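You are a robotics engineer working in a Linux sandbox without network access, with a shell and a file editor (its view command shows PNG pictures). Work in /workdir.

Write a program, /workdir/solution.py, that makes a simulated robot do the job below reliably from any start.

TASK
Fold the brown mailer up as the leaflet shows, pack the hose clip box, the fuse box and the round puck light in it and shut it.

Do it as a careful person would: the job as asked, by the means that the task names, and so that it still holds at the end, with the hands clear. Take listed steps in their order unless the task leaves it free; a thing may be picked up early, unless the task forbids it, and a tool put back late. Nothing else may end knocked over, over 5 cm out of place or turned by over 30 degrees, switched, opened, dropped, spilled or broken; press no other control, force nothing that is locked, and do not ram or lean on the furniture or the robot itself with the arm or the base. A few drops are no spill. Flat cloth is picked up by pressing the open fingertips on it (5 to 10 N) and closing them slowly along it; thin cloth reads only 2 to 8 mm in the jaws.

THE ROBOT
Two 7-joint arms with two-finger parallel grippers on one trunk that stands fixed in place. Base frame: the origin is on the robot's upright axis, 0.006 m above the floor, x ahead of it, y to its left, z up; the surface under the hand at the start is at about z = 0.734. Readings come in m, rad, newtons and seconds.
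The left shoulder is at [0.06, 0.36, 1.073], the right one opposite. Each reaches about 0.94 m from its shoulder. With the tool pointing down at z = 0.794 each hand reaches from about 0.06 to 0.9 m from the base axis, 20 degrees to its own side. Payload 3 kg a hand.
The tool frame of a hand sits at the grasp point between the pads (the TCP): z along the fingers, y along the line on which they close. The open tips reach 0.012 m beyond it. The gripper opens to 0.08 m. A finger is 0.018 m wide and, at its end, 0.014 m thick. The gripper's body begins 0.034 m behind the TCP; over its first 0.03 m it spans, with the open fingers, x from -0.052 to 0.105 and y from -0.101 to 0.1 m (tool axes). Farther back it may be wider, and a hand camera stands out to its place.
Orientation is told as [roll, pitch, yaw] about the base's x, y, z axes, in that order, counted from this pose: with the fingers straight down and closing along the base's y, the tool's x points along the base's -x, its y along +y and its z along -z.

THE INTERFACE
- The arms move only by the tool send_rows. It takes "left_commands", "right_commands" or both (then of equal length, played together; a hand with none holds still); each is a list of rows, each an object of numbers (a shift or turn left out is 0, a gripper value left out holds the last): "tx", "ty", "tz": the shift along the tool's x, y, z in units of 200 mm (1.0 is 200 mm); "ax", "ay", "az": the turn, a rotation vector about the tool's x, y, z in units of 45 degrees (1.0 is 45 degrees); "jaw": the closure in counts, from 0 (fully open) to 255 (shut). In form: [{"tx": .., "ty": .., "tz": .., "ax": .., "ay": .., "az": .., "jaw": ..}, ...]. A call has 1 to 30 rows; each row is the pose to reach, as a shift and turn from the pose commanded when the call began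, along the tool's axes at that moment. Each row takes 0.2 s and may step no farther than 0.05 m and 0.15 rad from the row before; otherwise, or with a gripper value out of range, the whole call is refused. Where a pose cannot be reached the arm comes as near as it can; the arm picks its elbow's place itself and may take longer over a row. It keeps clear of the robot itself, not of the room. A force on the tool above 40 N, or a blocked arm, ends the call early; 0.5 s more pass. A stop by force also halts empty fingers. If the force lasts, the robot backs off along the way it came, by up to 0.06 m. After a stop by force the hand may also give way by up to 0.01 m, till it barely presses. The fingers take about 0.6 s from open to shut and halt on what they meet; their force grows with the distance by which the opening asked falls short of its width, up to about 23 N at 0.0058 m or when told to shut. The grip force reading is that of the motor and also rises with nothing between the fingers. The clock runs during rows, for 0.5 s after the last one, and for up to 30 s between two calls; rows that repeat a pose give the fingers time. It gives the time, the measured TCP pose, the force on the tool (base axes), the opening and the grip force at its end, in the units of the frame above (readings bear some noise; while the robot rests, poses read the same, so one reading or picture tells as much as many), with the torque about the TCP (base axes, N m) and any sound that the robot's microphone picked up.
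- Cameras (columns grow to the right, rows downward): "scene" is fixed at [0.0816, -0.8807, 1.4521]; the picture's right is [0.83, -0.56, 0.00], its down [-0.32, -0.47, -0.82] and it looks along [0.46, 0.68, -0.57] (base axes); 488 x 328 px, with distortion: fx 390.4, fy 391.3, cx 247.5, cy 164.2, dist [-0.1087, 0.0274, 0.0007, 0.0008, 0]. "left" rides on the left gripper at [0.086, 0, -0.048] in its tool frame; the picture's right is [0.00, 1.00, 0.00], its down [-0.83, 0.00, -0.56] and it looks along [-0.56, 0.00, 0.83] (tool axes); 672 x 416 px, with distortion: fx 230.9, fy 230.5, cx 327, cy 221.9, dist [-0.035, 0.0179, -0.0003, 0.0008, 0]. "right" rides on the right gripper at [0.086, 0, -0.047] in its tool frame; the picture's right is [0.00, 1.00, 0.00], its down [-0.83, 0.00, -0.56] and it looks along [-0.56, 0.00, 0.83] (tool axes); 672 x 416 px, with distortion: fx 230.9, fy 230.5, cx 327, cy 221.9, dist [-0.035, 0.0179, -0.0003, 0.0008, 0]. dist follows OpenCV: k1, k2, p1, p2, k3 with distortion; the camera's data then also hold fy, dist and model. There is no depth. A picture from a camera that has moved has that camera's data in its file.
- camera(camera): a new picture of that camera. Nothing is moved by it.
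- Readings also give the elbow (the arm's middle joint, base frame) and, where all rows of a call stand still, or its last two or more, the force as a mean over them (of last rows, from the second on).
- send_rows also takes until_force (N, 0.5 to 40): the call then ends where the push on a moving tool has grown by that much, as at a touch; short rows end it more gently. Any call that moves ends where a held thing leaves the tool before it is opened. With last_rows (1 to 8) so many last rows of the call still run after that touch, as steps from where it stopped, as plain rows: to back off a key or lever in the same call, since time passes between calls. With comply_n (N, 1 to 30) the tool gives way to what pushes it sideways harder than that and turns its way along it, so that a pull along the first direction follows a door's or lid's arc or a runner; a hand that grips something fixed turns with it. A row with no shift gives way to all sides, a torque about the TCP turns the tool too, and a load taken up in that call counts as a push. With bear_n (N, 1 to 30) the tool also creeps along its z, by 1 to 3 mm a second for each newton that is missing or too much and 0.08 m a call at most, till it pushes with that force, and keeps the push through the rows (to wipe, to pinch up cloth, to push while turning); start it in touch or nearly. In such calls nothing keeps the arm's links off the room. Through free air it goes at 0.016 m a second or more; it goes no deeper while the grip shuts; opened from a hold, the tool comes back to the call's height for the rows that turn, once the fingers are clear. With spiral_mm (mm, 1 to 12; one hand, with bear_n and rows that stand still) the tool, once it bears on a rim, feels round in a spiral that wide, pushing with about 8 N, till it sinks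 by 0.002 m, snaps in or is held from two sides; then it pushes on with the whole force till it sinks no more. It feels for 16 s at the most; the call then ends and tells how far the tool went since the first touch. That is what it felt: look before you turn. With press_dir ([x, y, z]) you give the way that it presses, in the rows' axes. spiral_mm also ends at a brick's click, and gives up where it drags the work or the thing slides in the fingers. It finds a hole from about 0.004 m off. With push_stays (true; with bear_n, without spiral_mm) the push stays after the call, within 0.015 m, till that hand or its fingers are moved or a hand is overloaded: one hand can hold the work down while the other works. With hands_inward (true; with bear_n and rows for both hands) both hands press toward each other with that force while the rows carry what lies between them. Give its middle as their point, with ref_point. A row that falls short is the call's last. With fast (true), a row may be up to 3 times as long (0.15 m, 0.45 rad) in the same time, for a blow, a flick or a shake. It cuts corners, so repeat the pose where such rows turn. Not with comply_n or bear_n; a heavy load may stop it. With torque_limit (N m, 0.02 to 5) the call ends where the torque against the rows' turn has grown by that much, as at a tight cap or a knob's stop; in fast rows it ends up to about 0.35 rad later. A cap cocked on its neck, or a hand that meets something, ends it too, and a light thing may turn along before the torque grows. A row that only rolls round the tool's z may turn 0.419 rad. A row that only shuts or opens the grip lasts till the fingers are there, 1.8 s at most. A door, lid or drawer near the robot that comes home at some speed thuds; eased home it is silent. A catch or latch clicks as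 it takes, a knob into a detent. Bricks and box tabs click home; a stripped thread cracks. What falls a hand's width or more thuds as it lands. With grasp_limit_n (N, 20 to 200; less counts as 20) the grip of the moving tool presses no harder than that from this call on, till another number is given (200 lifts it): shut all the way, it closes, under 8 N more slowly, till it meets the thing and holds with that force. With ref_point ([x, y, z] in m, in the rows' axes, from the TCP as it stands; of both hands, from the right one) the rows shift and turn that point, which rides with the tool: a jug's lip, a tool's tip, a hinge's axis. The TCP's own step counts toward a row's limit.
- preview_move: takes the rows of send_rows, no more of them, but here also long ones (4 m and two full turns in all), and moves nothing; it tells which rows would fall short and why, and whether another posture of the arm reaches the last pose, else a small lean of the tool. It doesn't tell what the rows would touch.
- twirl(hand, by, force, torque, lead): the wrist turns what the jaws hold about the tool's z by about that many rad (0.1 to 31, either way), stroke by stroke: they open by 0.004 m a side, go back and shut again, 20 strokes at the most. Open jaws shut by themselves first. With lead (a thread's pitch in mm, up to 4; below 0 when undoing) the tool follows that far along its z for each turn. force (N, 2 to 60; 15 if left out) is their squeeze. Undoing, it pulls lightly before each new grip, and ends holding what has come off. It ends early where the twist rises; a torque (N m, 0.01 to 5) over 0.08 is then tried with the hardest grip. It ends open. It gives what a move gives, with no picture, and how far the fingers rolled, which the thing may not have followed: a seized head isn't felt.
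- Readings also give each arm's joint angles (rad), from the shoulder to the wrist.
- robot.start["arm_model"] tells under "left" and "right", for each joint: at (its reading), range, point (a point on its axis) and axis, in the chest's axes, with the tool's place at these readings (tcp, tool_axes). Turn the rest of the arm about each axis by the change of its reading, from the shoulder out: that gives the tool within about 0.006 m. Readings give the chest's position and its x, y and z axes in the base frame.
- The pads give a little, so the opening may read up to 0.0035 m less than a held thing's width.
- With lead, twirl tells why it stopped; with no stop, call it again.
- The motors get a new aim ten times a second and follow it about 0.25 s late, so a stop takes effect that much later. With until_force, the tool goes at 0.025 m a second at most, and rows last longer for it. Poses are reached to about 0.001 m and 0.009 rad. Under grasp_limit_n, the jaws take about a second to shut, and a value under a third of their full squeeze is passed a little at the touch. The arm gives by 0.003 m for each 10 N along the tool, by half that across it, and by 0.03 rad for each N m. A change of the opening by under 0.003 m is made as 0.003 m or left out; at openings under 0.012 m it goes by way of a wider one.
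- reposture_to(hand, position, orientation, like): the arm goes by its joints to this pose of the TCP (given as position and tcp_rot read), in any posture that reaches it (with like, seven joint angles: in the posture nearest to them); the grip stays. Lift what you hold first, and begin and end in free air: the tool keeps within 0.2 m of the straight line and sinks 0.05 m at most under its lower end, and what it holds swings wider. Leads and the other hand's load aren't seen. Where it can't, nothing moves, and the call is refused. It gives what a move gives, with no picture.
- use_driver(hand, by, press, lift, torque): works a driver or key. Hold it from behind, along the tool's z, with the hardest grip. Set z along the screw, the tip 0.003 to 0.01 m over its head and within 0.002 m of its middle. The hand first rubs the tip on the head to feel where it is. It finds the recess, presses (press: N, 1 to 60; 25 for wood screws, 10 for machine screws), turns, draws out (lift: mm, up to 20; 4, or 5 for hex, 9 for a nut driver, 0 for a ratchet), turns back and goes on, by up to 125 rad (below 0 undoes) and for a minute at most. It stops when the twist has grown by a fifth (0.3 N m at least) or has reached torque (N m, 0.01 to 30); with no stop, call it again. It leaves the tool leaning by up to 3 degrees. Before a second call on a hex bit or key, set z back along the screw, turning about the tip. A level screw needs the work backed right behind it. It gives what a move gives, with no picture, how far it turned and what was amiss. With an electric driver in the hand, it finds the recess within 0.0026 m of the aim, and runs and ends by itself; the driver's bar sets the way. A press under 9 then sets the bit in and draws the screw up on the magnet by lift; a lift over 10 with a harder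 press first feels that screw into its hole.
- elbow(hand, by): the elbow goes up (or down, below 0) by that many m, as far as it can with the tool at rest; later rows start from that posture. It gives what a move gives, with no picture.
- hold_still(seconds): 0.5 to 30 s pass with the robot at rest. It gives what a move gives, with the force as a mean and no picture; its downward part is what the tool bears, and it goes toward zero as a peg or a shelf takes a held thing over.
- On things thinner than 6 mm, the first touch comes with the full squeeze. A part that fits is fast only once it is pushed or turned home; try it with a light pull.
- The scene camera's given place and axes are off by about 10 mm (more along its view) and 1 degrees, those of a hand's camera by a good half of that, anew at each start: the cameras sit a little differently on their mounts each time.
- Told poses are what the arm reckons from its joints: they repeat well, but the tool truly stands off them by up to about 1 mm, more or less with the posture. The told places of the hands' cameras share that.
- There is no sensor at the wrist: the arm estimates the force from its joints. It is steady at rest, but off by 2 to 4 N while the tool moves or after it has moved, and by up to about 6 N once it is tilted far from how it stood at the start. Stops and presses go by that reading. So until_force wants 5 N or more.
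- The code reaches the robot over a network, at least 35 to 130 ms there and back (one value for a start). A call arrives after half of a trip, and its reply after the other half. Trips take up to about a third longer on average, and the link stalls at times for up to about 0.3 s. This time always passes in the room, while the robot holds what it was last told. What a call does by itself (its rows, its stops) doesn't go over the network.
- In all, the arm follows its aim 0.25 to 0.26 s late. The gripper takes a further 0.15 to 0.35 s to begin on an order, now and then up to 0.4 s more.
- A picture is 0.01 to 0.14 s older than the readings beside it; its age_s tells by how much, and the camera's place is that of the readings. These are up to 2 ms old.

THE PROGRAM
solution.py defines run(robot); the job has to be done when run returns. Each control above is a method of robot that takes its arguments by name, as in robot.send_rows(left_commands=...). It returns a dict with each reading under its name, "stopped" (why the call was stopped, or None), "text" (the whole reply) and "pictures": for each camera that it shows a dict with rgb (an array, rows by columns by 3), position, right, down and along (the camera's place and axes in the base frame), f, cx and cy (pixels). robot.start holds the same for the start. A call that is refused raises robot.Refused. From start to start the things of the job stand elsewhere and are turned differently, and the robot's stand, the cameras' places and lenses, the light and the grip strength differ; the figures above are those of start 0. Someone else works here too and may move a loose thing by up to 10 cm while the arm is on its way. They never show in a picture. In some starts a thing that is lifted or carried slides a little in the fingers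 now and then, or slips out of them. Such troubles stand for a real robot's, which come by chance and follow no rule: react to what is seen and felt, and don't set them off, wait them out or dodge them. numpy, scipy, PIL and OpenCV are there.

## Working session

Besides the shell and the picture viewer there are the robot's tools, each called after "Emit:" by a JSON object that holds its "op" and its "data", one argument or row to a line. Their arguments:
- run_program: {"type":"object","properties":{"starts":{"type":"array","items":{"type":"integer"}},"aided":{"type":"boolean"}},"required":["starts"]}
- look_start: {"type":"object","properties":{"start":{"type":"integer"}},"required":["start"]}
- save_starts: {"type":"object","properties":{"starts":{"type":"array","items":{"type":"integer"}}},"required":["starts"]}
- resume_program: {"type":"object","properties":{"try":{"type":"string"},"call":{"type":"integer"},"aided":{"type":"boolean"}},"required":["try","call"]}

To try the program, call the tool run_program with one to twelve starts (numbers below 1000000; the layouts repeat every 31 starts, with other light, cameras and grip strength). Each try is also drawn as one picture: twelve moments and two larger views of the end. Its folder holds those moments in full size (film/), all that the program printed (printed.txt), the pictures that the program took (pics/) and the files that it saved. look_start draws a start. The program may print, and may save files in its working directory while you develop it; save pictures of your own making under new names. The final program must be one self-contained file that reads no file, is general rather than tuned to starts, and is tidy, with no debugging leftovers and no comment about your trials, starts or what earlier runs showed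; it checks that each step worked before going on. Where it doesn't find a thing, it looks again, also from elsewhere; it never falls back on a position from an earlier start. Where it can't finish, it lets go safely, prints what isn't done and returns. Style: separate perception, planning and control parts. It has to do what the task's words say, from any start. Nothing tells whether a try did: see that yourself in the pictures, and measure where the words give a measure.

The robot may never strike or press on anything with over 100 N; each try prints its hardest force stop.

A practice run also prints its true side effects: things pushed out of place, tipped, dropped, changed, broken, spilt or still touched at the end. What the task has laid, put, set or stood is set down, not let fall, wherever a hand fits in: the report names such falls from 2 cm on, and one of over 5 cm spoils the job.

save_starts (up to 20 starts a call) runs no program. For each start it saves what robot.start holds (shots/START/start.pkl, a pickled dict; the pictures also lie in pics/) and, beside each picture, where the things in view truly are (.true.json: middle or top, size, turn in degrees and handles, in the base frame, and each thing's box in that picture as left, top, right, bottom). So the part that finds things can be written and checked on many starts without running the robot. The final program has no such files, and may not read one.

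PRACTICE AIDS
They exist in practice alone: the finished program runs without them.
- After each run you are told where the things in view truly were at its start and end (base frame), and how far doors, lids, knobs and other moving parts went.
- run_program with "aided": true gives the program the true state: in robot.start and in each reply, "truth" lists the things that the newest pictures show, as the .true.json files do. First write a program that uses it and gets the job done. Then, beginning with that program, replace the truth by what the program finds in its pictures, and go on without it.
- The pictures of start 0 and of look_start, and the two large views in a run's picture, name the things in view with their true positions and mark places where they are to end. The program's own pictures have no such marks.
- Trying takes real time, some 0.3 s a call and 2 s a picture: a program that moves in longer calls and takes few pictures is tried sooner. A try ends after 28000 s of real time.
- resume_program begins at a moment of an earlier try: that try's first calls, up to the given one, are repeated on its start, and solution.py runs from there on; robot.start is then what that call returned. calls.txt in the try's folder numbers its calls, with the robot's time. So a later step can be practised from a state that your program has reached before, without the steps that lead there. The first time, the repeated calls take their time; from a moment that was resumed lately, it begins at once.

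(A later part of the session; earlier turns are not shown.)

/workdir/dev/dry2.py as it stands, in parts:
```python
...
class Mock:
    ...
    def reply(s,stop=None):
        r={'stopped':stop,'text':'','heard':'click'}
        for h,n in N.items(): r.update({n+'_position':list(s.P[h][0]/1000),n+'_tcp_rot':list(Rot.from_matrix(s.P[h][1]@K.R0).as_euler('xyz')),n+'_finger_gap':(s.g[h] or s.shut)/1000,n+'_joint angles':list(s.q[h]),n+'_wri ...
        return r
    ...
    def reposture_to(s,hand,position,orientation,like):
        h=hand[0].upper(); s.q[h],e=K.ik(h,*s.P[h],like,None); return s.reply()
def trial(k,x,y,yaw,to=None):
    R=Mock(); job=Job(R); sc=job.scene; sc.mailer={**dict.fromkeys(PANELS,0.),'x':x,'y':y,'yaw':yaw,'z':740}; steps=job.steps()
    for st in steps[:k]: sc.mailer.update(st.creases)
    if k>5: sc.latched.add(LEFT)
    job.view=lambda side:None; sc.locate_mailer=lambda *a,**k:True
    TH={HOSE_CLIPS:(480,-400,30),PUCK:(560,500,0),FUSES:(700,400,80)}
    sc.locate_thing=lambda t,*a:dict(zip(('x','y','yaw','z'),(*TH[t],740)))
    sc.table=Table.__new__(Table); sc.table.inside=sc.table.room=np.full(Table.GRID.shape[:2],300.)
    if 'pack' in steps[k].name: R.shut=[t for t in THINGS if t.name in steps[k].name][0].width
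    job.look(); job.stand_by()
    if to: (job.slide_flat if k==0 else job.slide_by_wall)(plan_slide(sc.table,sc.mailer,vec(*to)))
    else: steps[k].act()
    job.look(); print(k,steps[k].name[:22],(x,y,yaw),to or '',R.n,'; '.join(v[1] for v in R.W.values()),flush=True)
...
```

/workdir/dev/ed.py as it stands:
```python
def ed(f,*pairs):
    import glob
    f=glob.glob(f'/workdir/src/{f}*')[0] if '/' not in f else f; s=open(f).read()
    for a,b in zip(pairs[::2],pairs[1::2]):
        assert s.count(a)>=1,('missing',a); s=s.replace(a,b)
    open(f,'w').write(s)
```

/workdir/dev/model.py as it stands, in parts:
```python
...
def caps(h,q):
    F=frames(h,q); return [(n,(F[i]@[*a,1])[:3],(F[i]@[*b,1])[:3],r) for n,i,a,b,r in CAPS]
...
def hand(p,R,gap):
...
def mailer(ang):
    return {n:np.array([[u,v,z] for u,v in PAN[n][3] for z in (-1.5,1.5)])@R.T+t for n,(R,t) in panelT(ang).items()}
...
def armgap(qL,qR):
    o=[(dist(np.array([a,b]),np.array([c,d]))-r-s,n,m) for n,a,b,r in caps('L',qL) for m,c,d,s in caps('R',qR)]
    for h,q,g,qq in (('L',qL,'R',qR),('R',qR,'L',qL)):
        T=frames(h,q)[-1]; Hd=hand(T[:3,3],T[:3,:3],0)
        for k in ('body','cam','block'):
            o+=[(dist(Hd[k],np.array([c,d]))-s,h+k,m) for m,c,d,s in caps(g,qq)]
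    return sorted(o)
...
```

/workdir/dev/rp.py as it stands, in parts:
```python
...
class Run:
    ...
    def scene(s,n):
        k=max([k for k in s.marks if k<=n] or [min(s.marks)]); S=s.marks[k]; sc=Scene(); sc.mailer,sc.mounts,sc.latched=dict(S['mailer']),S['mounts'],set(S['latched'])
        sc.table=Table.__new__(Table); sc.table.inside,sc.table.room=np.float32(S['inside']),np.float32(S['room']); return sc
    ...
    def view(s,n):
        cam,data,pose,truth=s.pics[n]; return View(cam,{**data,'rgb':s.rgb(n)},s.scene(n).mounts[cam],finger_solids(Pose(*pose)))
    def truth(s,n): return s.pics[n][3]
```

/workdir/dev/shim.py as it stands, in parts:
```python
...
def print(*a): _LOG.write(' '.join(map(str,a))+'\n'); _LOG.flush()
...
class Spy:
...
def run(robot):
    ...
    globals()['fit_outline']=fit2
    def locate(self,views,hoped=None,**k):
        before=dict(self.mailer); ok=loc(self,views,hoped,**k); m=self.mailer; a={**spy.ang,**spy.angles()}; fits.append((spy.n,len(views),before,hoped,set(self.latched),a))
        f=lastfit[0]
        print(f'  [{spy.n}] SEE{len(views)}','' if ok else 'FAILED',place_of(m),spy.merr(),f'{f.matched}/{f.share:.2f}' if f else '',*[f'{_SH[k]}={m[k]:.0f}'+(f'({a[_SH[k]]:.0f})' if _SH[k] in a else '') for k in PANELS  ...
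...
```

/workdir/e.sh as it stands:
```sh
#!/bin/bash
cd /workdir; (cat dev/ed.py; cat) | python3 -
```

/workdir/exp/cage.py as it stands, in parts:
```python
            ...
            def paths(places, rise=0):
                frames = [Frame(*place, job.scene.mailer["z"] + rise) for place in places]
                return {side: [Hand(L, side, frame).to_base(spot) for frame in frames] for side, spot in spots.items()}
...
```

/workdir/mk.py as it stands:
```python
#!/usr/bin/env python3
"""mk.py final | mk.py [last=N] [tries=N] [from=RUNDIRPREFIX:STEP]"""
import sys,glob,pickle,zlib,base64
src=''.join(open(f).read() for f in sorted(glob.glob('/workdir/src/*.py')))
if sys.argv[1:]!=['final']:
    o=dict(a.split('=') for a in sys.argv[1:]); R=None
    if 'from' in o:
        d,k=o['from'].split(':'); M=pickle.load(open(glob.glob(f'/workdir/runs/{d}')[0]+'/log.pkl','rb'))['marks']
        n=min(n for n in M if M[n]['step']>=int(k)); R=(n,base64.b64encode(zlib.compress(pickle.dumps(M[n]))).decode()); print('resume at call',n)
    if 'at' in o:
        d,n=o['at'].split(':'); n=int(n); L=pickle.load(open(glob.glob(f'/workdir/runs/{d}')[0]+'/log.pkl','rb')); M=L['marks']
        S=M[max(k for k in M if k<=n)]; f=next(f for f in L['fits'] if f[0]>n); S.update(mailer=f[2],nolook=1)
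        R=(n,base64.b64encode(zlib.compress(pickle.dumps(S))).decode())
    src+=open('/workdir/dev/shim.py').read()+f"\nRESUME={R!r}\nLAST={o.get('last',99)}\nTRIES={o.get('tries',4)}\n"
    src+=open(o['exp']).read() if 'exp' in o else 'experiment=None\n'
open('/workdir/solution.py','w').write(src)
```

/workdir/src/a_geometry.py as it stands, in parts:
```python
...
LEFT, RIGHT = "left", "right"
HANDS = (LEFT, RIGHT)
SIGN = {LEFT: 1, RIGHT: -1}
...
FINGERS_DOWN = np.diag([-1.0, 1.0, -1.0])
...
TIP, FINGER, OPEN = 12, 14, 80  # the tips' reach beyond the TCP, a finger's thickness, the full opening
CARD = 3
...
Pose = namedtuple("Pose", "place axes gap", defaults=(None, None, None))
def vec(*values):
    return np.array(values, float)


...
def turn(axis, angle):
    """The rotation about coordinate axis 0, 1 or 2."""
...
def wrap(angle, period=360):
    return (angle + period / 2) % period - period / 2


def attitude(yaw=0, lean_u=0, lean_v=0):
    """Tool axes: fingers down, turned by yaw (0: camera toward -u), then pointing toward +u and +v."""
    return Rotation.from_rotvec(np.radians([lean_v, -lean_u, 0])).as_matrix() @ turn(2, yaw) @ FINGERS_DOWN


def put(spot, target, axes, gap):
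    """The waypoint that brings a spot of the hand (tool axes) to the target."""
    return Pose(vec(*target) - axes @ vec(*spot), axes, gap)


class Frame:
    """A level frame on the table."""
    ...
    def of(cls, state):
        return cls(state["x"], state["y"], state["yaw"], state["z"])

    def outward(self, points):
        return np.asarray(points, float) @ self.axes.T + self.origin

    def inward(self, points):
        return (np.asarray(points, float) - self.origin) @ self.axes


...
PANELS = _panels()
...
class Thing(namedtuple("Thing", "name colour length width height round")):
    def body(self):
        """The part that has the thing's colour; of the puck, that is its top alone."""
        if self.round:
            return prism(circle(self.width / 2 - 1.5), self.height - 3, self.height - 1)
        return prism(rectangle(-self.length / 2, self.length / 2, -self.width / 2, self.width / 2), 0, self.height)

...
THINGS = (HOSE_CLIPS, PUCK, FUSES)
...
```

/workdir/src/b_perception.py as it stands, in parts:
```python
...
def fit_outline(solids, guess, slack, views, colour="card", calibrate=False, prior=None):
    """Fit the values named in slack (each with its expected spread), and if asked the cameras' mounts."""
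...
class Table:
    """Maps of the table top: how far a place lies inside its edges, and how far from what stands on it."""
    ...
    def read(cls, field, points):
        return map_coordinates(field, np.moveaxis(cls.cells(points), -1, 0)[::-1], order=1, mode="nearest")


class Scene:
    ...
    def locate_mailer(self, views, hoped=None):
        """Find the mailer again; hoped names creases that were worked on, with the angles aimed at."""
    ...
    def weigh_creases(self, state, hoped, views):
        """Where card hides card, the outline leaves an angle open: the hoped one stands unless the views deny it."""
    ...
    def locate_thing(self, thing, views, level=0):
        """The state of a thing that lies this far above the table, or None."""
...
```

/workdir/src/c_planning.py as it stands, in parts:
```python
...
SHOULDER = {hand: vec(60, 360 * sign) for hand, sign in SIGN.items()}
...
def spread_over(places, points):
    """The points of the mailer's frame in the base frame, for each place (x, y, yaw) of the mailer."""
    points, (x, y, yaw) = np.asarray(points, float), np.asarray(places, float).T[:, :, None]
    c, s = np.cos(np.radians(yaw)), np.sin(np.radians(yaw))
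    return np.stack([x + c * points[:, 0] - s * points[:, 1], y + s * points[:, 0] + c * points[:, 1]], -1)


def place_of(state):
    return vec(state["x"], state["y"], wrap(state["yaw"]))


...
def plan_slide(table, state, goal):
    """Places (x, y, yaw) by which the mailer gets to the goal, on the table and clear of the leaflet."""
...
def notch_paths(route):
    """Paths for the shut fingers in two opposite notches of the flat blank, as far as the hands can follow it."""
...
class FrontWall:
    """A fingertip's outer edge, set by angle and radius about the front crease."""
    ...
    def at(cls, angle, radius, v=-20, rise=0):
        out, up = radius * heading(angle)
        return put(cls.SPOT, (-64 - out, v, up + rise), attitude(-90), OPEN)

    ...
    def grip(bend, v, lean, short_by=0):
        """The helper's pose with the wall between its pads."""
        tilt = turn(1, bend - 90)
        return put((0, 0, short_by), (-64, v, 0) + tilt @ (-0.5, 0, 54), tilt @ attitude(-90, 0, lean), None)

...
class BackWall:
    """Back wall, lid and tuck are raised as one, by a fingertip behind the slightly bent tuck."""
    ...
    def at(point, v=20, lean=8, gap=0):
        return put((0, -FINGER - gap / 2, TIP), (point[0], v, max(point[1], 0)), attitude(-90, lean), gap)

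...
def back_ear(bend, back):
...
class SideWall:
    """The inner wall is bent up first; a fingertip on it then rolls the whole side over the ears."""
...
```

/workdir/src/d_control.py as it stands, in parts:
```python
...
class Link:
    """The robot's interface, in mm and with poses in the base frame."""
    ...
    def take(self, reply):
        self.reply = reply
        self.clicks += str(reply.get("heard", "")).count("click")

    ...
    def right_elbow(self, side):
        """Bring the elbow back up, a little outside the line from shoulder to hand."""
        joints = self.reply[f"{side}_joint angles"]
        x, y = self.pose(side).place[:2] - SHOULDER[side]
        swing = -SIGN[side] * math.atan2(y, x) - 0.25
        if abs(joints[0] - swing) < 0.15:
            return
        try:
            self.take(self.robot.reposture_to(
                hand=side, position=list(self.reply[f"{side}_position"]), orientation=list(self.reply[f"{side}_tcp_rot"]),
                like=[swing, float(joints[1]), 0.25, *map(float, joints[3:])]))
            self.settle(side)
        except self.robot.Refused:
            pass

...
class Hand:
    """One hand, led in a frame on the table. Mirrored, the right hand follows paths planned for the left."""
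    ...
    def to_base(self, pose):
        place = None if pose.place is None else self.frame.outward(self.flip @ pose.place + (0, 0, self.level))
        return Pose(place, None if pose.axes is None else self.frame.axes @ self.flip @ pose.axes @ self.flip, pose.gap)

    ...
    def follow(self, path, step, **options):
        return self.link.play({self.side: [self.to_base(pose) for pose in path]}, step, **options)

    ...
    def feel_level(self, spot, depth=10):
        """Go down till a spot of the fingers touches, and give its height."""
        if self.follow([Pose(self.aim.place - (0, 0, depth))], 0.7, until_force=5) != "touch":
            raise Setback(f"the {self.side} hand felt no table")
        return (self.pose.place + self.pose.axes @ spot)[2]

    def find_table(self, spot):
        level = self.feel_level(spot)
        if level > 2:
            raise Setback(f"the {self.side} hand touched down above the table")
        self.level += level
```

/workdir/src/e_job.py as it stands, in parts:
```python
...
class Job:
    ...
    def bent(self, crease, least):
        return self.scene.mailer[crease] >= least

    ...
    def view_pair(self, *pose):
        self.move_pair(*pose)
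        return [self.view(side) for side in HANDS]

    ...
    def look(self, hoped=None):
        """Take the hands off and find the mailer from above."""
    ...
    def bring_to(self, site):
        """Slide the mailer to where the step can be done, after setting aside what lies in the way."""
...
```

```bash
cd /workdir && cat > /tmp/t.py <<'E'
import sys; sys.argv=['x']; sys.path.insert(0,'/workdir/dev'); from dry2 import *
np.set_printoptions(precision=2,suppress=True,linewidth=200)
for x in (490,540):
  F=Frame(x,20,5,744)
  for h,n,pose in (('L',LEFT,FrontWall.grip(90,78,-20)),('L',LEFT,FrontWall.grip(90,78,-10)),('R',RIGHT,back_ear(150,88)),('R',RIGHT,back_ear(110,88))):
    P=Hand(None,n,F,n==RIGHT).to_base(pose); o=[]
    for q3 in (-0.4,-0.1,0.2,0.5,0.8,1.1):
        q,e=K.ik(h,P.place,P.axes,None,q3); c=K.caps(h,q); s=SIGN[n]
        o.append('%.1f:j5 %.1f j6 %.2f v%.0f'%(q[2],q[4],q[5],min(min(s*F.inward(a)[1],s*F.inward(b)[1])-r for nm,a,b,r in c if nm in('l56','l5b','l5a'))))
    print(x,h,' | '.join(o))
E
python3 /tmp/t.py
```

```text
490 L -0.4:j5 1.5 j6 0.36 v47 | -0.1:j5 1.4 j6 0.27 v49 | 0.2:j5 1.3 j6 0.19 v52 | 0.5:j5 1.1 j6 0.10 v59 | 0.8:j5 0.4 j6 -0.03 v104 | 0.8:j5 0.2 j6 -0.05 v116
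490 L -0.4:j5 1.0 j6 0.29 v45 | -0.1:j5 0.8 j6 0.21 v57 | 0.2:j5 0.5 j6 0.14 v77 | 0.5:j5 -0.2 j6 0.12 v118 | 0.8:j5 -0.9 j6 0.25 v146 | 1.1:j5 -1.4 j6 0.57 v151
490 R -0.4:j5 1.0 j6 0.07 v-73 | -0.1:j5 -0.7 j6 0.01 v68 | 0.2:j5 -1.1 j6 0.14 v102 | 0.5:j5 -1.4 j6 0.28 v110 | 0.8:j5 -1.5 j6 0.46 v110 | 1.1:j5 -1.7 j6 0.76 v110
490 R -0.4:j5 0.8 j6 0.19 v-42 | -0.1:j5 0.2 j6 0.10 v1 | 0.2:j5 -0.6 j6 0.13 v71 | 0.5:j5 -1.0 j6 0.25 v103 | 0.8:j5 -1.3 j6 0.43 v119 | 1.1:j5 -1.5 j6 0.72 v125
540 L -0.4:j5 1.3 j6 0.42 v52 | -0.1:j5 1.2 j6 0.32 v56 | 0.2:j5 1.1 j6 0.22 v63 | 0.5:j5 0.8 j6 0.12 v79 | 0.8:j5 -0.9 j6 0.15 v169 | 1.1:j5 -1.4 j6 0.53 v179
540 L -0.4:j5 0.9 j6 0.36 v47 | -0.1:j5 0.7 j6 0.27 v61 | 0.2:j5 0.3 j6 0.21 v83 | 0.5:j5 -0.3 j6 0.20 v117 | 0.8:j5 -0.9 j6 0.33 v141 | 1.1:j5 -1.3 j6 0.64 v149
540 R -0.4:j5 0.9 j6 0.14 v-69 | -0.1:j5 -0.2 j6 0.04 v15 | 0.2:j5 -0.9 j6 0.16 v78 | 0.5:j5 -1.2 j6 0.30 v95 | 0.8:j5 -1.5 j6 0.50 v102 | 1.1:j5 -1.7 j6 0.79 v102
540 R -0.4:j5 0.7 j6 0.26 v-41 | -0.1:j5 0.2 j6 0.17 v-6 | 0.2:j5 -0.4 j6 0.19 v50 | 0.5:j5 -0.9 j6 0.30 v87 | 0.8:j5 -1.2 j6 0.48 v106 | 1.1:j5 -1.5 j6 0.78 v114
```

```bash
cd /workdir && cat > /tmp/t.py <<'E'
import sys; sys.argv=['x']; sys.path.insert(0,'/workdir/dev'); from dry2 import *
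np.set_printoptions(precision=2,suppress=True,linewidth=200)
sr=Mock.send_rows
def hs(s,seconds): print('    ',*[s.q[h][[0,2,4,5,6]] for h in 'LR'],'%.0f'%K.armgap(s.q['L'],s.q['R'])[0][0]); return s.reply()
Mock.hold_still=hs
for q3 in (None,0.6,0.9,1.2):
    def rp(s,hand,position,orientation,like):
        h=hand[0].upper(); s.q[h],e=K.ik(h,*s.P[h],like,q3)
        return s.reply()
    Mock.reposture_to=rp; print('q3',q3)
    for k,x in ((6,490),(6,540),(12,510)): trial(k,x,20,5)
E
python3 /tmp/t.py
```

```text
q3 None
     [ 0.41  0.3   1.27  0.15 -2.05] [ 1.06 -0.3   0.81  0.02 -0.06] -4
     [ 0.41  0.3   1.27  0.15 -2.05] [ 1.07 -0.37  0.64  0.38  0.05] 20
6 fold in the right ears (490, 20, 5)  26 arms -4 l56-l56@fold_ears+11
     [ 0.32  0.3   1.    0.18 -1.87] [ 0.99 -0.32  0.73  0.1  -0.04] 10
     [ 0.32  0.3   1.    0.18 -1.87] [ 0.98 -0.36  0.59  0.46  0.05] 33
6 fold in the right ears (540, 20, 5)  26 arms 10 l56-l56@fold_ears+11
     [ 1.02 -0.54 -0.99  0.06  1.6 ] [ 0.18  0.29  0.6   0.71 -1.64] 31
12 fold the left wing (510, 20, 5)  19 arms 31 Rbody-bump@fold_wing+9
q3 0.6
     [ 0.18  0.52  1.14  0.08 -1.96] [ 1.   -0.26  0.65 -0.    0.06] 12
     [ 0.18  0.52  1.14  0.08 -1.96] [ 0.95 -0.26  0.53  0.36  0.13] 33
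6 fold in the right ears (490, 20, 5)  26 arms 12 l56-l56@fold_ears+11
     [ 0.04  0.54  0.7   0.1  -1.65] [ 0.91 -0.26  0.55  0.07  0.1 ] 38
     [ 0.04  0.54  0.7   0.1  -1.65] [ 0.84 -0.23  0.46  0.42  0.14] 59
6 fold in the right ears (540, 20, 5)  26 
     [ 0.69 -0.21 -1.19  0.14  1.74] [-0.13  0.62  0.46  0.67 -1.56] 31
12 fold the left wing (510, 20, 5)  19 arms 31 Rbody-bump@fold_wing+9
q3 0.9
     [-0.08  0.74  0.77 -0.01 -1.67] [ 0.97 -0.24  0.55 -0.01  0.14] 40
     [-0.08  0.74  0.77 -0.01 -1.67] [ 0.87 -0.19  0.46  0.34  0.18] 61
6 fold in the right ears (490, 20, 5)  26 
     [-0.1   0.64  0.38  0.06 -1.41] [ 0.86 -0.22  0.42  0.05  0.2 ] 52
     [-0.1   0.64  0.38  0.06 -1.41] [ 0.74 -0.14  0.36  0.4   0.2 ] 62
6 fold in the right ears (540, 20, 5)  26 
     [ 0.53 -0.05 -1.26  0.18  1.78] [-0.33  0.83  0.33  0.64 -1.47] 31
12 fold the left wing (510, 20, 5)  19 arms 31 Rbody-bump@fold_wing+9
q3 1.2
     [-1.34  2.07  1.69  0.77 -2.13] [ 0.93 -0.22  0.43 -0.02  0.24] 20
     [-1.34  2.07  1.69  0.77 -2.13] [ 0.77 -0.1   0.36  0.32  0.25] 32
6 fold in the right ears (490, 20, 5)  26 arms 20 l56-l56@fold_ears+11
     [-1.57  2.19  1.57  0.73 -2.12] [ 0.81 -0.19  0.26  0.04  0.32] 29
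     [-1.57  2.19  1.57  0.73 -2.12] [ 0.62 -0.03  0.24  0.39  0.29] 38
6 fold in the right ears (540, 20, 5)  26 arms 29 l56-l56@fold_ears+11
     [ 0.41  0.08 -1.3   0.21  1.8 ] [-0.51  1.01  0.14  0.62 -1.34] 31
12 fold the left wing (510, 20, 5)  19 arms 31 Rbody-bump@fold_wing+9
```

```bash
cd /workdir && cat > /tmp/t.py <<'E'
import sys; A=sys.argv[1:]; sys.argv=['x']; sys.path.insert(0,'/workdir/dev'); from dry2 import *
np.set_printoptions(precision=2,suppress=True,linewidth=200)
q3=float(A[0]); said=set()
def rp(s,hand,position,orientation,like):
    h=hand[0].upper(); s.q[h],e=K.ik(h,*s.P[h],like,q3)
    if h not in said: said.add(h); print(s.q[h],np.array(like))
    return s.reply()
Mock.reposture_to=rp
def re(self,side): self.take(self.robot.reposture_to(side,0,0,self.reply[f"{side}_joint angles"]))
Link.right_elbow=re
for k,P in ((0,[(460,20,0),(440,60,5),(500,-20,-5)]),(1,[(450,40,0),(500,60,8)]),(2,[(450,40,0),(430,0,-5),(500,60,8)]),(3,[(490,20,-5),(560,-30,5)]),(4,[(500,0,0)]),(5,[(490,20,-5),(560,40,5)]),(9,[(500,0,0)]),(10,[(540,0,0)]),(12,[(490,0,-5),(560,0,5)]),(14,[(510,-10,90)]),(15,[(510,-10,90),(480,30,85),(550,-40,95)])):
    for p in P: trial(k,*p)
E
(python3 /tmp/t.py 0.8 > /tmp/a.txt &  python3 /tmp/t.py 0.3 > /tmp/b.txt; wait); cat /tmp/a.txt; grep @ /tmp/b.txt
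```

```text
[-0.79 -0.24  0.8   2.2   0.17  1.29 -0.95] [ 0.12 -0.16 -0.06  2.2   0.    1.28 -0.81]
[-0.75 -0.23  0.8   2.19  0.18  1.29 -0.91] [ 0.13 -0.16 -0.02  2.2   0.01  1.28 -0.78]
0 raise the front wall (460, 20, 0)  21 
0 raise the front wall (440, 60, 5)  21 
0 raise the front wall (500, -20, -5)  21 
1 ease the tuck's crease (450, 40, 0)  20 
1 ease the tuck's crease (500, 60, 8)  20 
2 raise the back wall (450, 40, 0)  23 
2 raise the back wall (430, 0, -5)  23 
2 raise the back wall (500, 60, 8)  23 
3 fold in the left ears (490, 20, -5)  26 
3 fold in the left ears (560, -30, 5)  26 
4 set the back wall upri (500, 0, 0)  19 
5 roll in the left wall (490, 20, -5)  32 
5 roll in the left wall (560, 40, 5)  32 
0 raise the front wall (460, 20, 0)  21 arms 33 l56-l56@raise_front_wall+7Traceback (most recent call last):
  File "/tmp/t.py", line 12, in <module>
    for p in P: trial(k,*p)
                ~~~~~^^^^^^
  File "/workdir/dev/dry2.py", line 57, in trial
    else: steps[k].act()
          ~~~~~~~~~~~~^^
  File "sol", line 1480, in pack
  File "sol", line 486, in seat_in_hand
  File "sol", line 287, in fit_outline
AttributeError: 'NoneType' object has no attribute 'edge_images'
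Traceback (most recent call last):
  File "/tmp/t.py", line 12, in <module>
    for p in P: trial(k,*p)
                ~~~~~^^^^^^
  File "/workdir/dev/dry2.py", line 57, in trial
    else: steps[k].act()
          ~~~~~~~~~~~~^^
  File "sol", line 1480, in pack
  File "sol", line 486, in seat_in_hand
  File "sol", line 287, in fit_outline
AttributeError: 'NoneType' object has no attribute 'edge_images'
```

```bash
cd /workdir && sed -i "s/^N={'L'/G['seat_in_hand']=lambda *a:None\nN={'L'/" dev/dry2.py && sed -i 's/^for k,P in ((0.*(9,/for k,P in ((9,/' /tmp/t.py && cat >> /tmp/t.py <<'E'
trial(13,540,0,0); trial(14,540,0,0,(510,-10,90)); trial(3,450,40,0,(540,0,0))
E
(python3 /tmp/t.py 0.8 > /tmp/a.txt &  python3 /tmp/t.py 0.3 > /tmp/b.txt; wait); cat /tmp/a.txt; grep @ /tmp/b.txt
```

```text
[-0.75 -0.23  0.8   2.19  0.18  1.29 -0.91] [ 0.17 -0.16 -0.07  2.2   0.01  1.28 -0.77]
[-0.75 -0.23  0.8   2.19  0.18  1.29 -0.91] [ 0.17 -0.16 -0.07  2.2   0.01  1.28 -0.77]
9 pack the hose clip box (500, 0, 0)  18 
10 pack the round puck li (540, 0, 0)  18 
12 fold the left wing (490, 0, -5)  19 arms 31 Rbody-bump@fold_wing+9
12 fold the left wing (560, 0, 5)  19 arms 31 Rbody-bump@fold_wing+9
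14 fold the tuck (510, -10, 90)  10 
15 shut the lid (510, -10, 90)  21 Lcam z=18@shut_lid+7
15 shut the lid (480, 30, 85)  21 Lcam z=18@shut_lid+7
15 shut the lid (550, -40, 95)  21 Lcam z=18@shut_lid+7
13 fold the right wing (540, 0, 0)  19 
14 fold the tuck (540, 0, 0) (510, -10, 90) 13 
3 fold in the left ears (450, 40, 0) (540, 0, 0) 13 
12 fold the left wing (490, 0, -5)  19 arms 31 Rbody-bump@fold_wing+9
12 fold the left wing (560, 0, 5)  19 arms 31 Rbody-bump@fold_wing+9
15 shut the lid (510, -10, 90)  21 Lcam z=18@shut_lid+7
15 shut the lid (480, 30, 85)  21 Lcam z=18@shut_lid+7
15 shut the lid (550, -40, 95)  21 Lcam z=18@shut_lid+7
```

```bash
cd /workdir && ./e.sh <<'E'
ed('d','''"""Bring the elbow back up, a little outside the line from shoulder to hand."""''','''"""Swing the elbow out, which keeps the wrists apart when the hands work side by side."""''',
'math.atan2(y, x) - 0.25','math.atan2(y, x) - ELBOW_SWING','float(joints[1]), 0.25,','float(joints[1]), ELBOW_SWING,','right_elbow','swing_elbow',
'''

class Setback''','''
ELBOW_SWING = 0.8  # rad


class Setback''')
ed('e','right_elbow','swing_elbow','with the elbows up','with the elbows out')
ed('c','''        count = np.cumprod(spans > 70).sum()
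''','''        reach = np.array([[np.linalg.norm(pose.place[:2] - SHOULDER[hand]) for pose in paths[hand]] for hand in HANDS])
        count = np.cumprod((spans > 70) & (reach.min(0) > 310) & (reach.max(0) < 775)).sum()
''')
E
sed -i 's/right_elbow/swing_elbow/' dev/*.py
cat > /tmp/t.py <<'E'
exec(open('/workdir/dev/rp.py').read())
import json
T=Table.__new__(Table); T.inside=T.room=np.full(Table.GRID.shape[:2],300.)
for d in sorted(glob.glob('/workdir/shots/*'),key=lambda d:int(d.split('/')[-1])%31):
    m=None
    for f in glob.glob(d+'/pics/*.true.json'):
        J=json.load(open(f)); J=J if isinstance(J,list) else J.get('things',J)
        m=m or next((t for t in J if t['name']=='brown mailer'),None)
    p=vec(1000*m['centre'][0],1000*m['centre'][1],wrap(m['yaw']+90)); o=[]
    for dx,dy in ((0,0),(40,0),(-40,0),(30,50),(30,-50)):
        q=p+(dx,dy,0); s=''
        for i in range(6):
            route=plan_slide(T,{**dict.fromkeys(PANELS,0.),'x':q[0],'y':q[1],'yaw':q[2],'z':740},vec(470,20,0)); n=len(notch_paths(route)[LEFT])
            if n<2: s='X%d'%i; break
            q=route[n-1]
            if n==len(route): s=str(i+1); break
        o.append(s)
    if set(o)!={'1'}: print(d[15:],p,o)
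E
python3 /tmp/t.py
```

```text
93 [378.  10.   0.] ['X0', '1', 'X0', '1', '1']
62 [378.  10.   0.] ['X0', '1', 'X0', '1', '1']
0 [378.  10.   0.] ['X0', '1', 'X0', '1', '1']
31 [378.  10.   0.] ['X0', '1', 'X0', '1', '1']
124 [378.  10.   0.] ['X0', '1', 'X0', '1', '1']
155 [378.  10.   0.] ['X0', '1', 'X0', '1', '1']
3 [ 608.   48. -138.] ['2', '2', '2', '2', '2']
158 [ 608.   47. -138.] ['2', '2', '2', '2', '2']
65 [ 563.   -7. -138.] ['2', '2', '2', '2', '2']
96 [ 563.   -7. -138.] ['2', '2', '2', '2', '2']
127 [ 608.   47. -138.] ['2', '2', '2', '2', '2']
34 [ 608.   47. -138.] ['2', '2', '2', '2', '2']
4 [ 509.   -2. -128.] ['2', '2', '2', '2', '2']
11 [ 618.    0. -100.] ['2', 'X0', '1', 'X0', 'X0']
19 [640.  77. -82.] ['1', 'X0', '1', 'X0', 'X0']
22 [ 585.   63. -131.] ['2', '2', '2', '2', '2']
25 [376.  35. -10.] ['1', '1', 'X0', '1', '1']
181 [629.  40. 160.] ['2', '2', '2', '2', '2']
26 [629.  40. 160.] ['2', '2', '2', '2', '2']
57 [629.  40. 160.] ['2', '2', '2', '2', '2']
119 [629.  40. 160.] ['2', '2', '2', '2', '2']
150 [629.  40. 160.] ['2', '2', '2', '2', '2']
88 [629.  40. 160.] ['2', '2', '2', '2', '2']
29 [389.  10.  14.] ['1', '1', 'X0', '1', '1']
```

Emit:
{"op": "save_starts", "data": {
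  "starts": [42,73,104,135,166,197,50,81,112,143,174,205,41,72,103,53,84,115]
}}

```text
shots/42: start.pkl, pics/000_scene.true.json, pics/000_right.true.json, pics/000_left.true.json
shots/73: start.pkl, pics/000_scene.true.json, pics/000_right.true.json, pics/000_left.true.json
shots/104: start.pkl, pics/000_scene.true.json, pics/000_right.true.json, pics/000_left.true.json
shots/135: start.pkl, pics/000_scene.true.json, pics/000_right.true.json, pics/000_left.true.json
shots/166: start.pkl, pics/000_scene.true.json, pics/000_right.true.json, pics/000_left.true.json
shots/197: start.pkl, pics/000_scene.true.json, pics/000_right.true.json, pics/000_left.true.json
shots/50: start.pkl, pics/000_scene.true.json, pics/000_right.true.json, pics/000_left.true.json
shots/81: start.pkl, pics/000_scene.true.json, pics/000_right.true.json, pics/000_left.true.json
shots/112: start.pkl, pics/000_scene.true.json, pics/000_right.true.json, pics/000_left.true.json
shots/143: start.pkl, pics/000_scene.true.json, pics/000_right.true.json, pics/000_left.true.json
shots/174: start.pkl, pics/000_scene.true.json, pics/000_right.true.json, pics/000_left.true.json
shots/205: start.pkl, pics/000_scene.true.json, pics/000_right.true.json, pics/000_left.true.json
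shots/41: start.pkl, pics/000_scene.true.json, pics/000_right.true.json, pics/000_left.true.json
shots/72: start.pkl, pics/000_scene.true.json, pics/000_right.true.json, pics/000_left.true.json
shots/103: start.pkl, pics/000_scene.true.json, pics/000_right.true.json, pics/000_left.true.json
shots/53: start.pkl, pics/000_scene.true.json, pics/000_right.true.json, pics/000_left.true.json
shots/84: start.pkl, pics/000_scene.true.json, pics/000_right.true.json, pics/000_left.true.json
shots/115: start.pkl, pics/000_scene.true.json, pics/000_right.true.json, pics/000_left.true.json
```

```bash
cd /workdir && ./e.sh <<'E'
ed('c','(reach.min(0) > 310) & ','')
E
sed -i "s/if set(o)!={'1'}/if int(d[15:])%31 in(10,11,19,22)/" /tmp/t.py; python3 /tmp/t.py
```

```text
72 [600. 112. -64.] ['1', '1', '1', '1', '1']
103 [600. 112. -64.] ['1', '1', '1', '1', '1']
41 [600. 112. -64.] ['1', '1', '1', '1', '1']
10 [600. 112. -64.] ['1', '1', '1', '1', '1']
42 [ 618.    0. -100.] ['2', 'X0', '1', 'X0', 'X0']
11 [ 618.    0. -100.] ['2', 'X0', '1', 'X0', 'X0']
104 [ 629.  100. -100.] ['X0', 'X0', '1', 'X0', 'X0']
197 [ 618.    0. -100.] ['2', 'X0', '1', 'X0', 'X0']
166 [ 629.  100. -100.] ['X0', 'X0', '1', 'X0', 'X0']
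73 [ 618.    0. -100.] ['2', 'X0', '1', 'X0', 'X0']
135 [ 629.  100. -100.] ['X0', 'X0', '1', 'X0', 'X0']
174 [640.  77. -82.] ['1', 'X0', '1', 'X0', 'X0']
81 [640.  77. -82.] ['1', 'X0', '1', 'X0', 'X0']
112 [640.  77. -82.] ['1', 'X0', '1', 'X0', 'X0']
19 [640.  77. -82.] ['1', 'X0', '1', 'X0', 'X0']
205 [640.  77. -82.] ['1', 'X0', '1', 'X0', 'X0']
143 [640.  77. -82.] ['1', 'X0', '1', 'X0', 'X0']
50 [640.  77. -82.] ['1', 'X0', '1', 'X0', 'X0']
84 [ 585.   63. -131.] ['2', '2', '2', '2', '2']
53 [ 585.   63. -131.] ['2', '2', '2', '2', '2']
115 [ 585.   63. -131.] ['2', '2', '2', '2', '2']
22 [ 585.   63. -131.] ['2', '2', '2', '2', '2']
```

```bash
cd /workdir && ./e.sh <<'E'
ed('c','''            poses.append(Pose(vec(*spread_over([place], [notch])[0, 0], TIP + CARD / 2), attitude(yaw), 0))
''','''            point = spread_over([place], [notch])[0, 0]
            out = point - SHOULDER[hand]
            axes = attitude(yaw, *out * max(0, 1 - UPRIGHT_REACH / np.linalg.norm(out)) / 3.5)
            poses.append(put((0, 0, TIP), (*point, CARD / 2 + abs(axes[2, :2]) @ (9, FINGER)), axes, 0))
''','''(reach.max(0) < 775)).sum()
        options.append(((count, spans[:count].sum()), {''','''(reach.max(0) < 835)).sum()
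        merit = (count > 3 and reach[:, 0].max() < UPRIGHT_REACH + 15, count, spans[:count].sum())
        options.append((merit, {''','''SHOULDER = {''','''UPRIGHT_REACH = 760  # and how far on the table, before it has to lean
SHOULDER = {''',
'''        return ([cls.at(a, 67, 92, -15) for a in range(20, 91, 10)]
                + [cls.at(a, 54, 92, 2) for a in np.linspace(100, 148, 6)])''',
'''        """Begins a little further in, because lifting the edge pushes the blank along."""
        rising = [cls.at(a, 67, 92, min(a, 60) / 9 - 17) for a in (15, *range(20, 91, 10))]
        return ([pose._replace(place=pose.place + (3, 0, 0)) for pose in rising]
                + [cls.at(a, 56, 92, 1) for a in np.linspace(100, 149, 6)])''',
'''    return put((0, 0, TIP), (0, v, z), attitude(0, 0, lean), None)''','''    pose = put((0, 0, TIP), (0, v, z), attitude(0, 0, lean), None)
    return pose._replace(axes=pose.axes @ CARRY)''')
ed('a','''GRIP_HEIGHT = 10 ''','''CARRY = turn(1, -6)  # the hand's lean on a held thing, which keeps the wrist off the raised lid
GRIP_HEIGHT = 10 ''','''        return [Frame.of(state).outward(self.body())]''','''        scale = 1 + state["oversize"] / self.width
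        return [Frame.of(state).outward(self.body() * (scale, scale, 1))]''')
ed('b','''"yaw": yaw + extra}
                    fits.append(fit_outline(thing.solids, guess, {"x": 10, "y": 10, "yaw": 15}, views, thing.colour))''','''"yaw": yaw + extra, "oversize": 0}
                    fits.append(fit_outline(thing.solids, guess, slack, views, thing.colour))''',
'''        z, fits = self.mailer["z"] + level, []
''','''        z, fits = self.mailer["z"] + level, []
        slack = {"x": 10, "y": 10, "yaw": 15, "oversize": 1 if thing.round else 0.1}
''','''(pose.axes @ FINGERS_DOWN).T''','''(pose.axes @ CARRY.T @ FINGERS_DOWN).T''',
'''        step = np.zeros(len(values))
''','''        slopes[abs(slopes) < 0.05] = 0  # an edge next to a crease tells nothing of its angle
        step = np.zeros(len(values))
''','''    def locate_mailer(self, views, hoped=None):''','''    def locate_mailer(self, views, hoped=None, likely=False):''',
'''self.weigh_creases(fit.state, hoped, views)''','''self.weigh_creases(fit.state, hoped, views, 100 if likely else -100)''',
'''    def weigh_creases(self, state, hoped, views):
        """Where card hides card, the outline leaves an angle open: the hoped one stands unless the views deny it."""''','''    def weigh_creases(self, state, hoped, views, favour):
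        """Where card hides card, the outline leaves an angle open: the likelier one stands unless the views deny it."""''',
'''((self.mailer[crease], 100), (aim, -100))''','''((self.mailer[crease], favour), (aim, -favour))''')
ed('d','''    def feel_level(self, spot, depth=10):
        """Go down till a spot of the fingers touches, and give its height."""''','''    def feel_level(self, depth=10):
        """Go down till the fingertips touch, and give the height of their lowest corner."""''',
'''        return (self.pose.place + self.pose.axes @ spot)[2]
''','''        place, axes, gap = self.pose
        return place[2] + axes[2, 2] * TIP - abs(axes[2, :2]) @ (9, gap / 2 + FINGER)
''','''    def find_table(self, spot):
        level = self.feel_level(spot)''','''    def find_table(self):
        level = self.feel_level()''')
ed('e','feel_level((0, 0, TIP), 40)','feel_level(40)','feel_level((0, 0, TIP))','feel_level()','find_table((0, 0, TIP))','find_table()','find_table(FrontWall.SPOT)','find_table()','find_table(BackWall.SPOT)','find_table()','find_table(SideWall.SPOT)','find_table()',
'''        worker.follow([FrontWall.at(8, 80, 92), FrontWall.at(15, 67, 92, -15)], 30)''','''        worker.follow([FrontWall.at(8, 80, 92), FrontWall.at(0, 70, 92, 2)], 30)''',
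'''            try:
                self.bring_to(step.site)
                step.act()
            except Setback as setback:
                print(f"While trying to {step.name}: {setback}")
            self.look(step.creases)
''','''            self.bring_to(step.site)
            self.look(step.creases, likely=attempt(step.name, step.act))
''','''

class Job:''','''

def attempt(name, act):
    """Act; tell whether it went as planned."""
    try:
        act()
    except Setback as setback:
        print(f"While trying to {name}: {setback}")
        return False
    return True


class Job:''','''    def look(self, hoped=None):''','''    def look(self, hoped=None, likely=False):''','self.views + side_views, hoped)','self.views + side_views, hoped, likely)',
'''        side_views = self.view_pair(x + 20, y, 380, -90, 0)''','''        side_views = self.view_pair(x + 130, y, 380, -90, 0)''','np.clip(x, 440, 560)','np.clip(x, 440, 660)',
'''only from above its own side''','''only from behind and above its own side''',
'''((*hub, 440, -160, 0), (*hub, 400, -90, 0), (*hub, 300, 0, -25)):
                views += self.view_pair(*pose)''','''((440, -160, 0), (400, -90, 0), (300, 0, -25)):
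                views += self.view_pair(min(hub[0], 560), hub[1], *pose)''',
'''        x += -50 if self.bent("back wall", 45) else 50
''','''        x = min(560, x + (-50 if self.bent("back wall", 45) else 50))
''','''            self.scene.mailer.update(walls)
''','''            self.scene.mailer.update(walls, **dict.fromkeys(("front wall", "back wall", f"{side} front ear", f"{side} back ear"), 89.5))
''','''wrap(state["yaw"] - yaw, 180))
''','''wrap(state["yaw"] - yaw, 180)) @ CARRY
''','''105), attitude())''','''105), attitude() @ CARRY)''','''(-5, 0, 20), attitude())''','''(-5, 0, 20), attitude() @ CARRY)''')
E
sed -i "s/sc.locate_thing=lambda t,\*a:dict(zip(('x','y','yaw','z'),(\*TH\[t\],740)))/sc.locate_thing=lambda t,*a:dict(zip(('x','y','yaw','z','oversize'),(*TH[t],740,0)))/" dev/dry2.py
./e.sh <<'E'
ed('/workdir/dev/shim.py','def locate(self,views,hoped=None,**k):','def locate(self,views,hoped=None,likely=False):','ok=loc(self,views,hoped,**k)','ok=loc(self,views,hoped,likely)')
E
cat > dev/things.py <<'E'
exec(open('/workdir/dev/rp.py').read())
# check locate_thing on all hover views and looks
import collections
for d in sorted(glob.glob('/workdir/runs/'+sys.argv[1])):
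    r=Run(d[14:]); E=collections.defaultdict(list); ns=sorted(r.pics)
    groups=[[n] for n in ns if r.pics[n][2][0][2]<900 and r.pics[n][2][2]>70][:8]+[[f[0]-1,f[0]] for f in r.L['fits'] if f[1]>1][::3]
    for g in groups:
        V=[r.view(n) for n in g]; sc=r.scene(g[0])
        for th in THINGS:
            t=r.truth(g[-1]).get(th.name) or r.truth(g[0]).get(th.name)
            if not t: continue
            c=1000*vec(*t['centre'])
            if len(g)==1 and np.linalg.norm(c[:2]-r.pics[g[0]][2][0][:2])>20: continue
            s=sc.locate_thing(th,V); E[th.colour+str(len(g))].append('%.0f'%np.linalg.norm(place_of(s)[:2]-c[:2]) if s else f'X{g[-1]}')
    print(d[14:],*[k+':'+','.join(v) for k,v in sorted(E.items())])
E
python3 dev/things.py '063*'; cat > /tmp/t.py <<'E'
exec(open('/workdir/dev/rp.py').read())
for n in (0,3,4):
    r=Run(f'063_start{n}'); f=[f for f in r.L['fits'] if f[3] and f[3].get('lid')==90][0]
    sc=r.scene(f[0]); sc.mailer=dict(f[2]); V=[r.view(f[0]-1),r.view(f[0])]; sc.locate_mailer(V,f[3],True); print(sc.mailer['lid'],sc.mailer['tuck'])
E
python3 /tmp/t.py
```

```text
063_start0 blue1:1 blue2:1,1,1,1,1,2,2,X530 red1:0,1 red2:2,2,2,3,3,2,3,X530 white1:2,2 white2:2,2,3,3,2,2,2,X530
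063_start10 blue2:0,0,0,0,0,0,0,0,0,0,0,0,0,0,0,0,0 red1:1 red2:1,1,2,1,1,1,1,2,1,1,1,2,1,1,1,2,1 white1:4,4,3,4,3,3,3 white2:2,2,2,2,2,2,2,2,2,2,2,2,2,2,2,2,2
063_start11 blue2:2,2,2,2,2,2,2,2,1,2,2,2,2,2,1 red1:2 red2:3,3,3,3,3,3,3,3,3,3,3,3,4,4,3 white1:3 white2:2,3,3,2,3,2,2,3,2,3,3,2,3,2,3
063_start3 blue1:0,0,1 blue2:1,2,1,1,1,1,2,2,X586,X644 red1:0 red2:1,1,0,0,0,0,0,2,X586,X644 white1:1,1,2,1 white2:3,3,3,2,3,3,3,3,2,X644
063_start4 blue1:1 blue2:1,0,1,1,1,1,2,3,X581 red1:1,0 red2:1,1,1,2,1,X384,1,3,X581 white1:2,2 white2:1,2,2,2,2,2,2,2,2
063_start6 blue1:0 blue2:1,1,1,0,0,0,0 red1:0 red2:1,1,2,2,2,3,2 white1:2 white2:2,1,2,2,2,2,2
90.0 90.0
90.0 90.0
90.0 90.0
```

```bash
cd /workdir && python3 dev/dry2.py 0,9,11 500,20,0 && python3 dev/dry2.py 0 629,100,-100,470,20,0 && ./mk.py tries=3
```

```text
0 raise the front wall (500, 20, 0)  21 
9 pack the hose clip box (500, 20, 0)  18 
11 pack the fuse box (500, 20, 0)  18 
0 raise the front wall (629, 100, -100) [470, 20, 0] 21 
```

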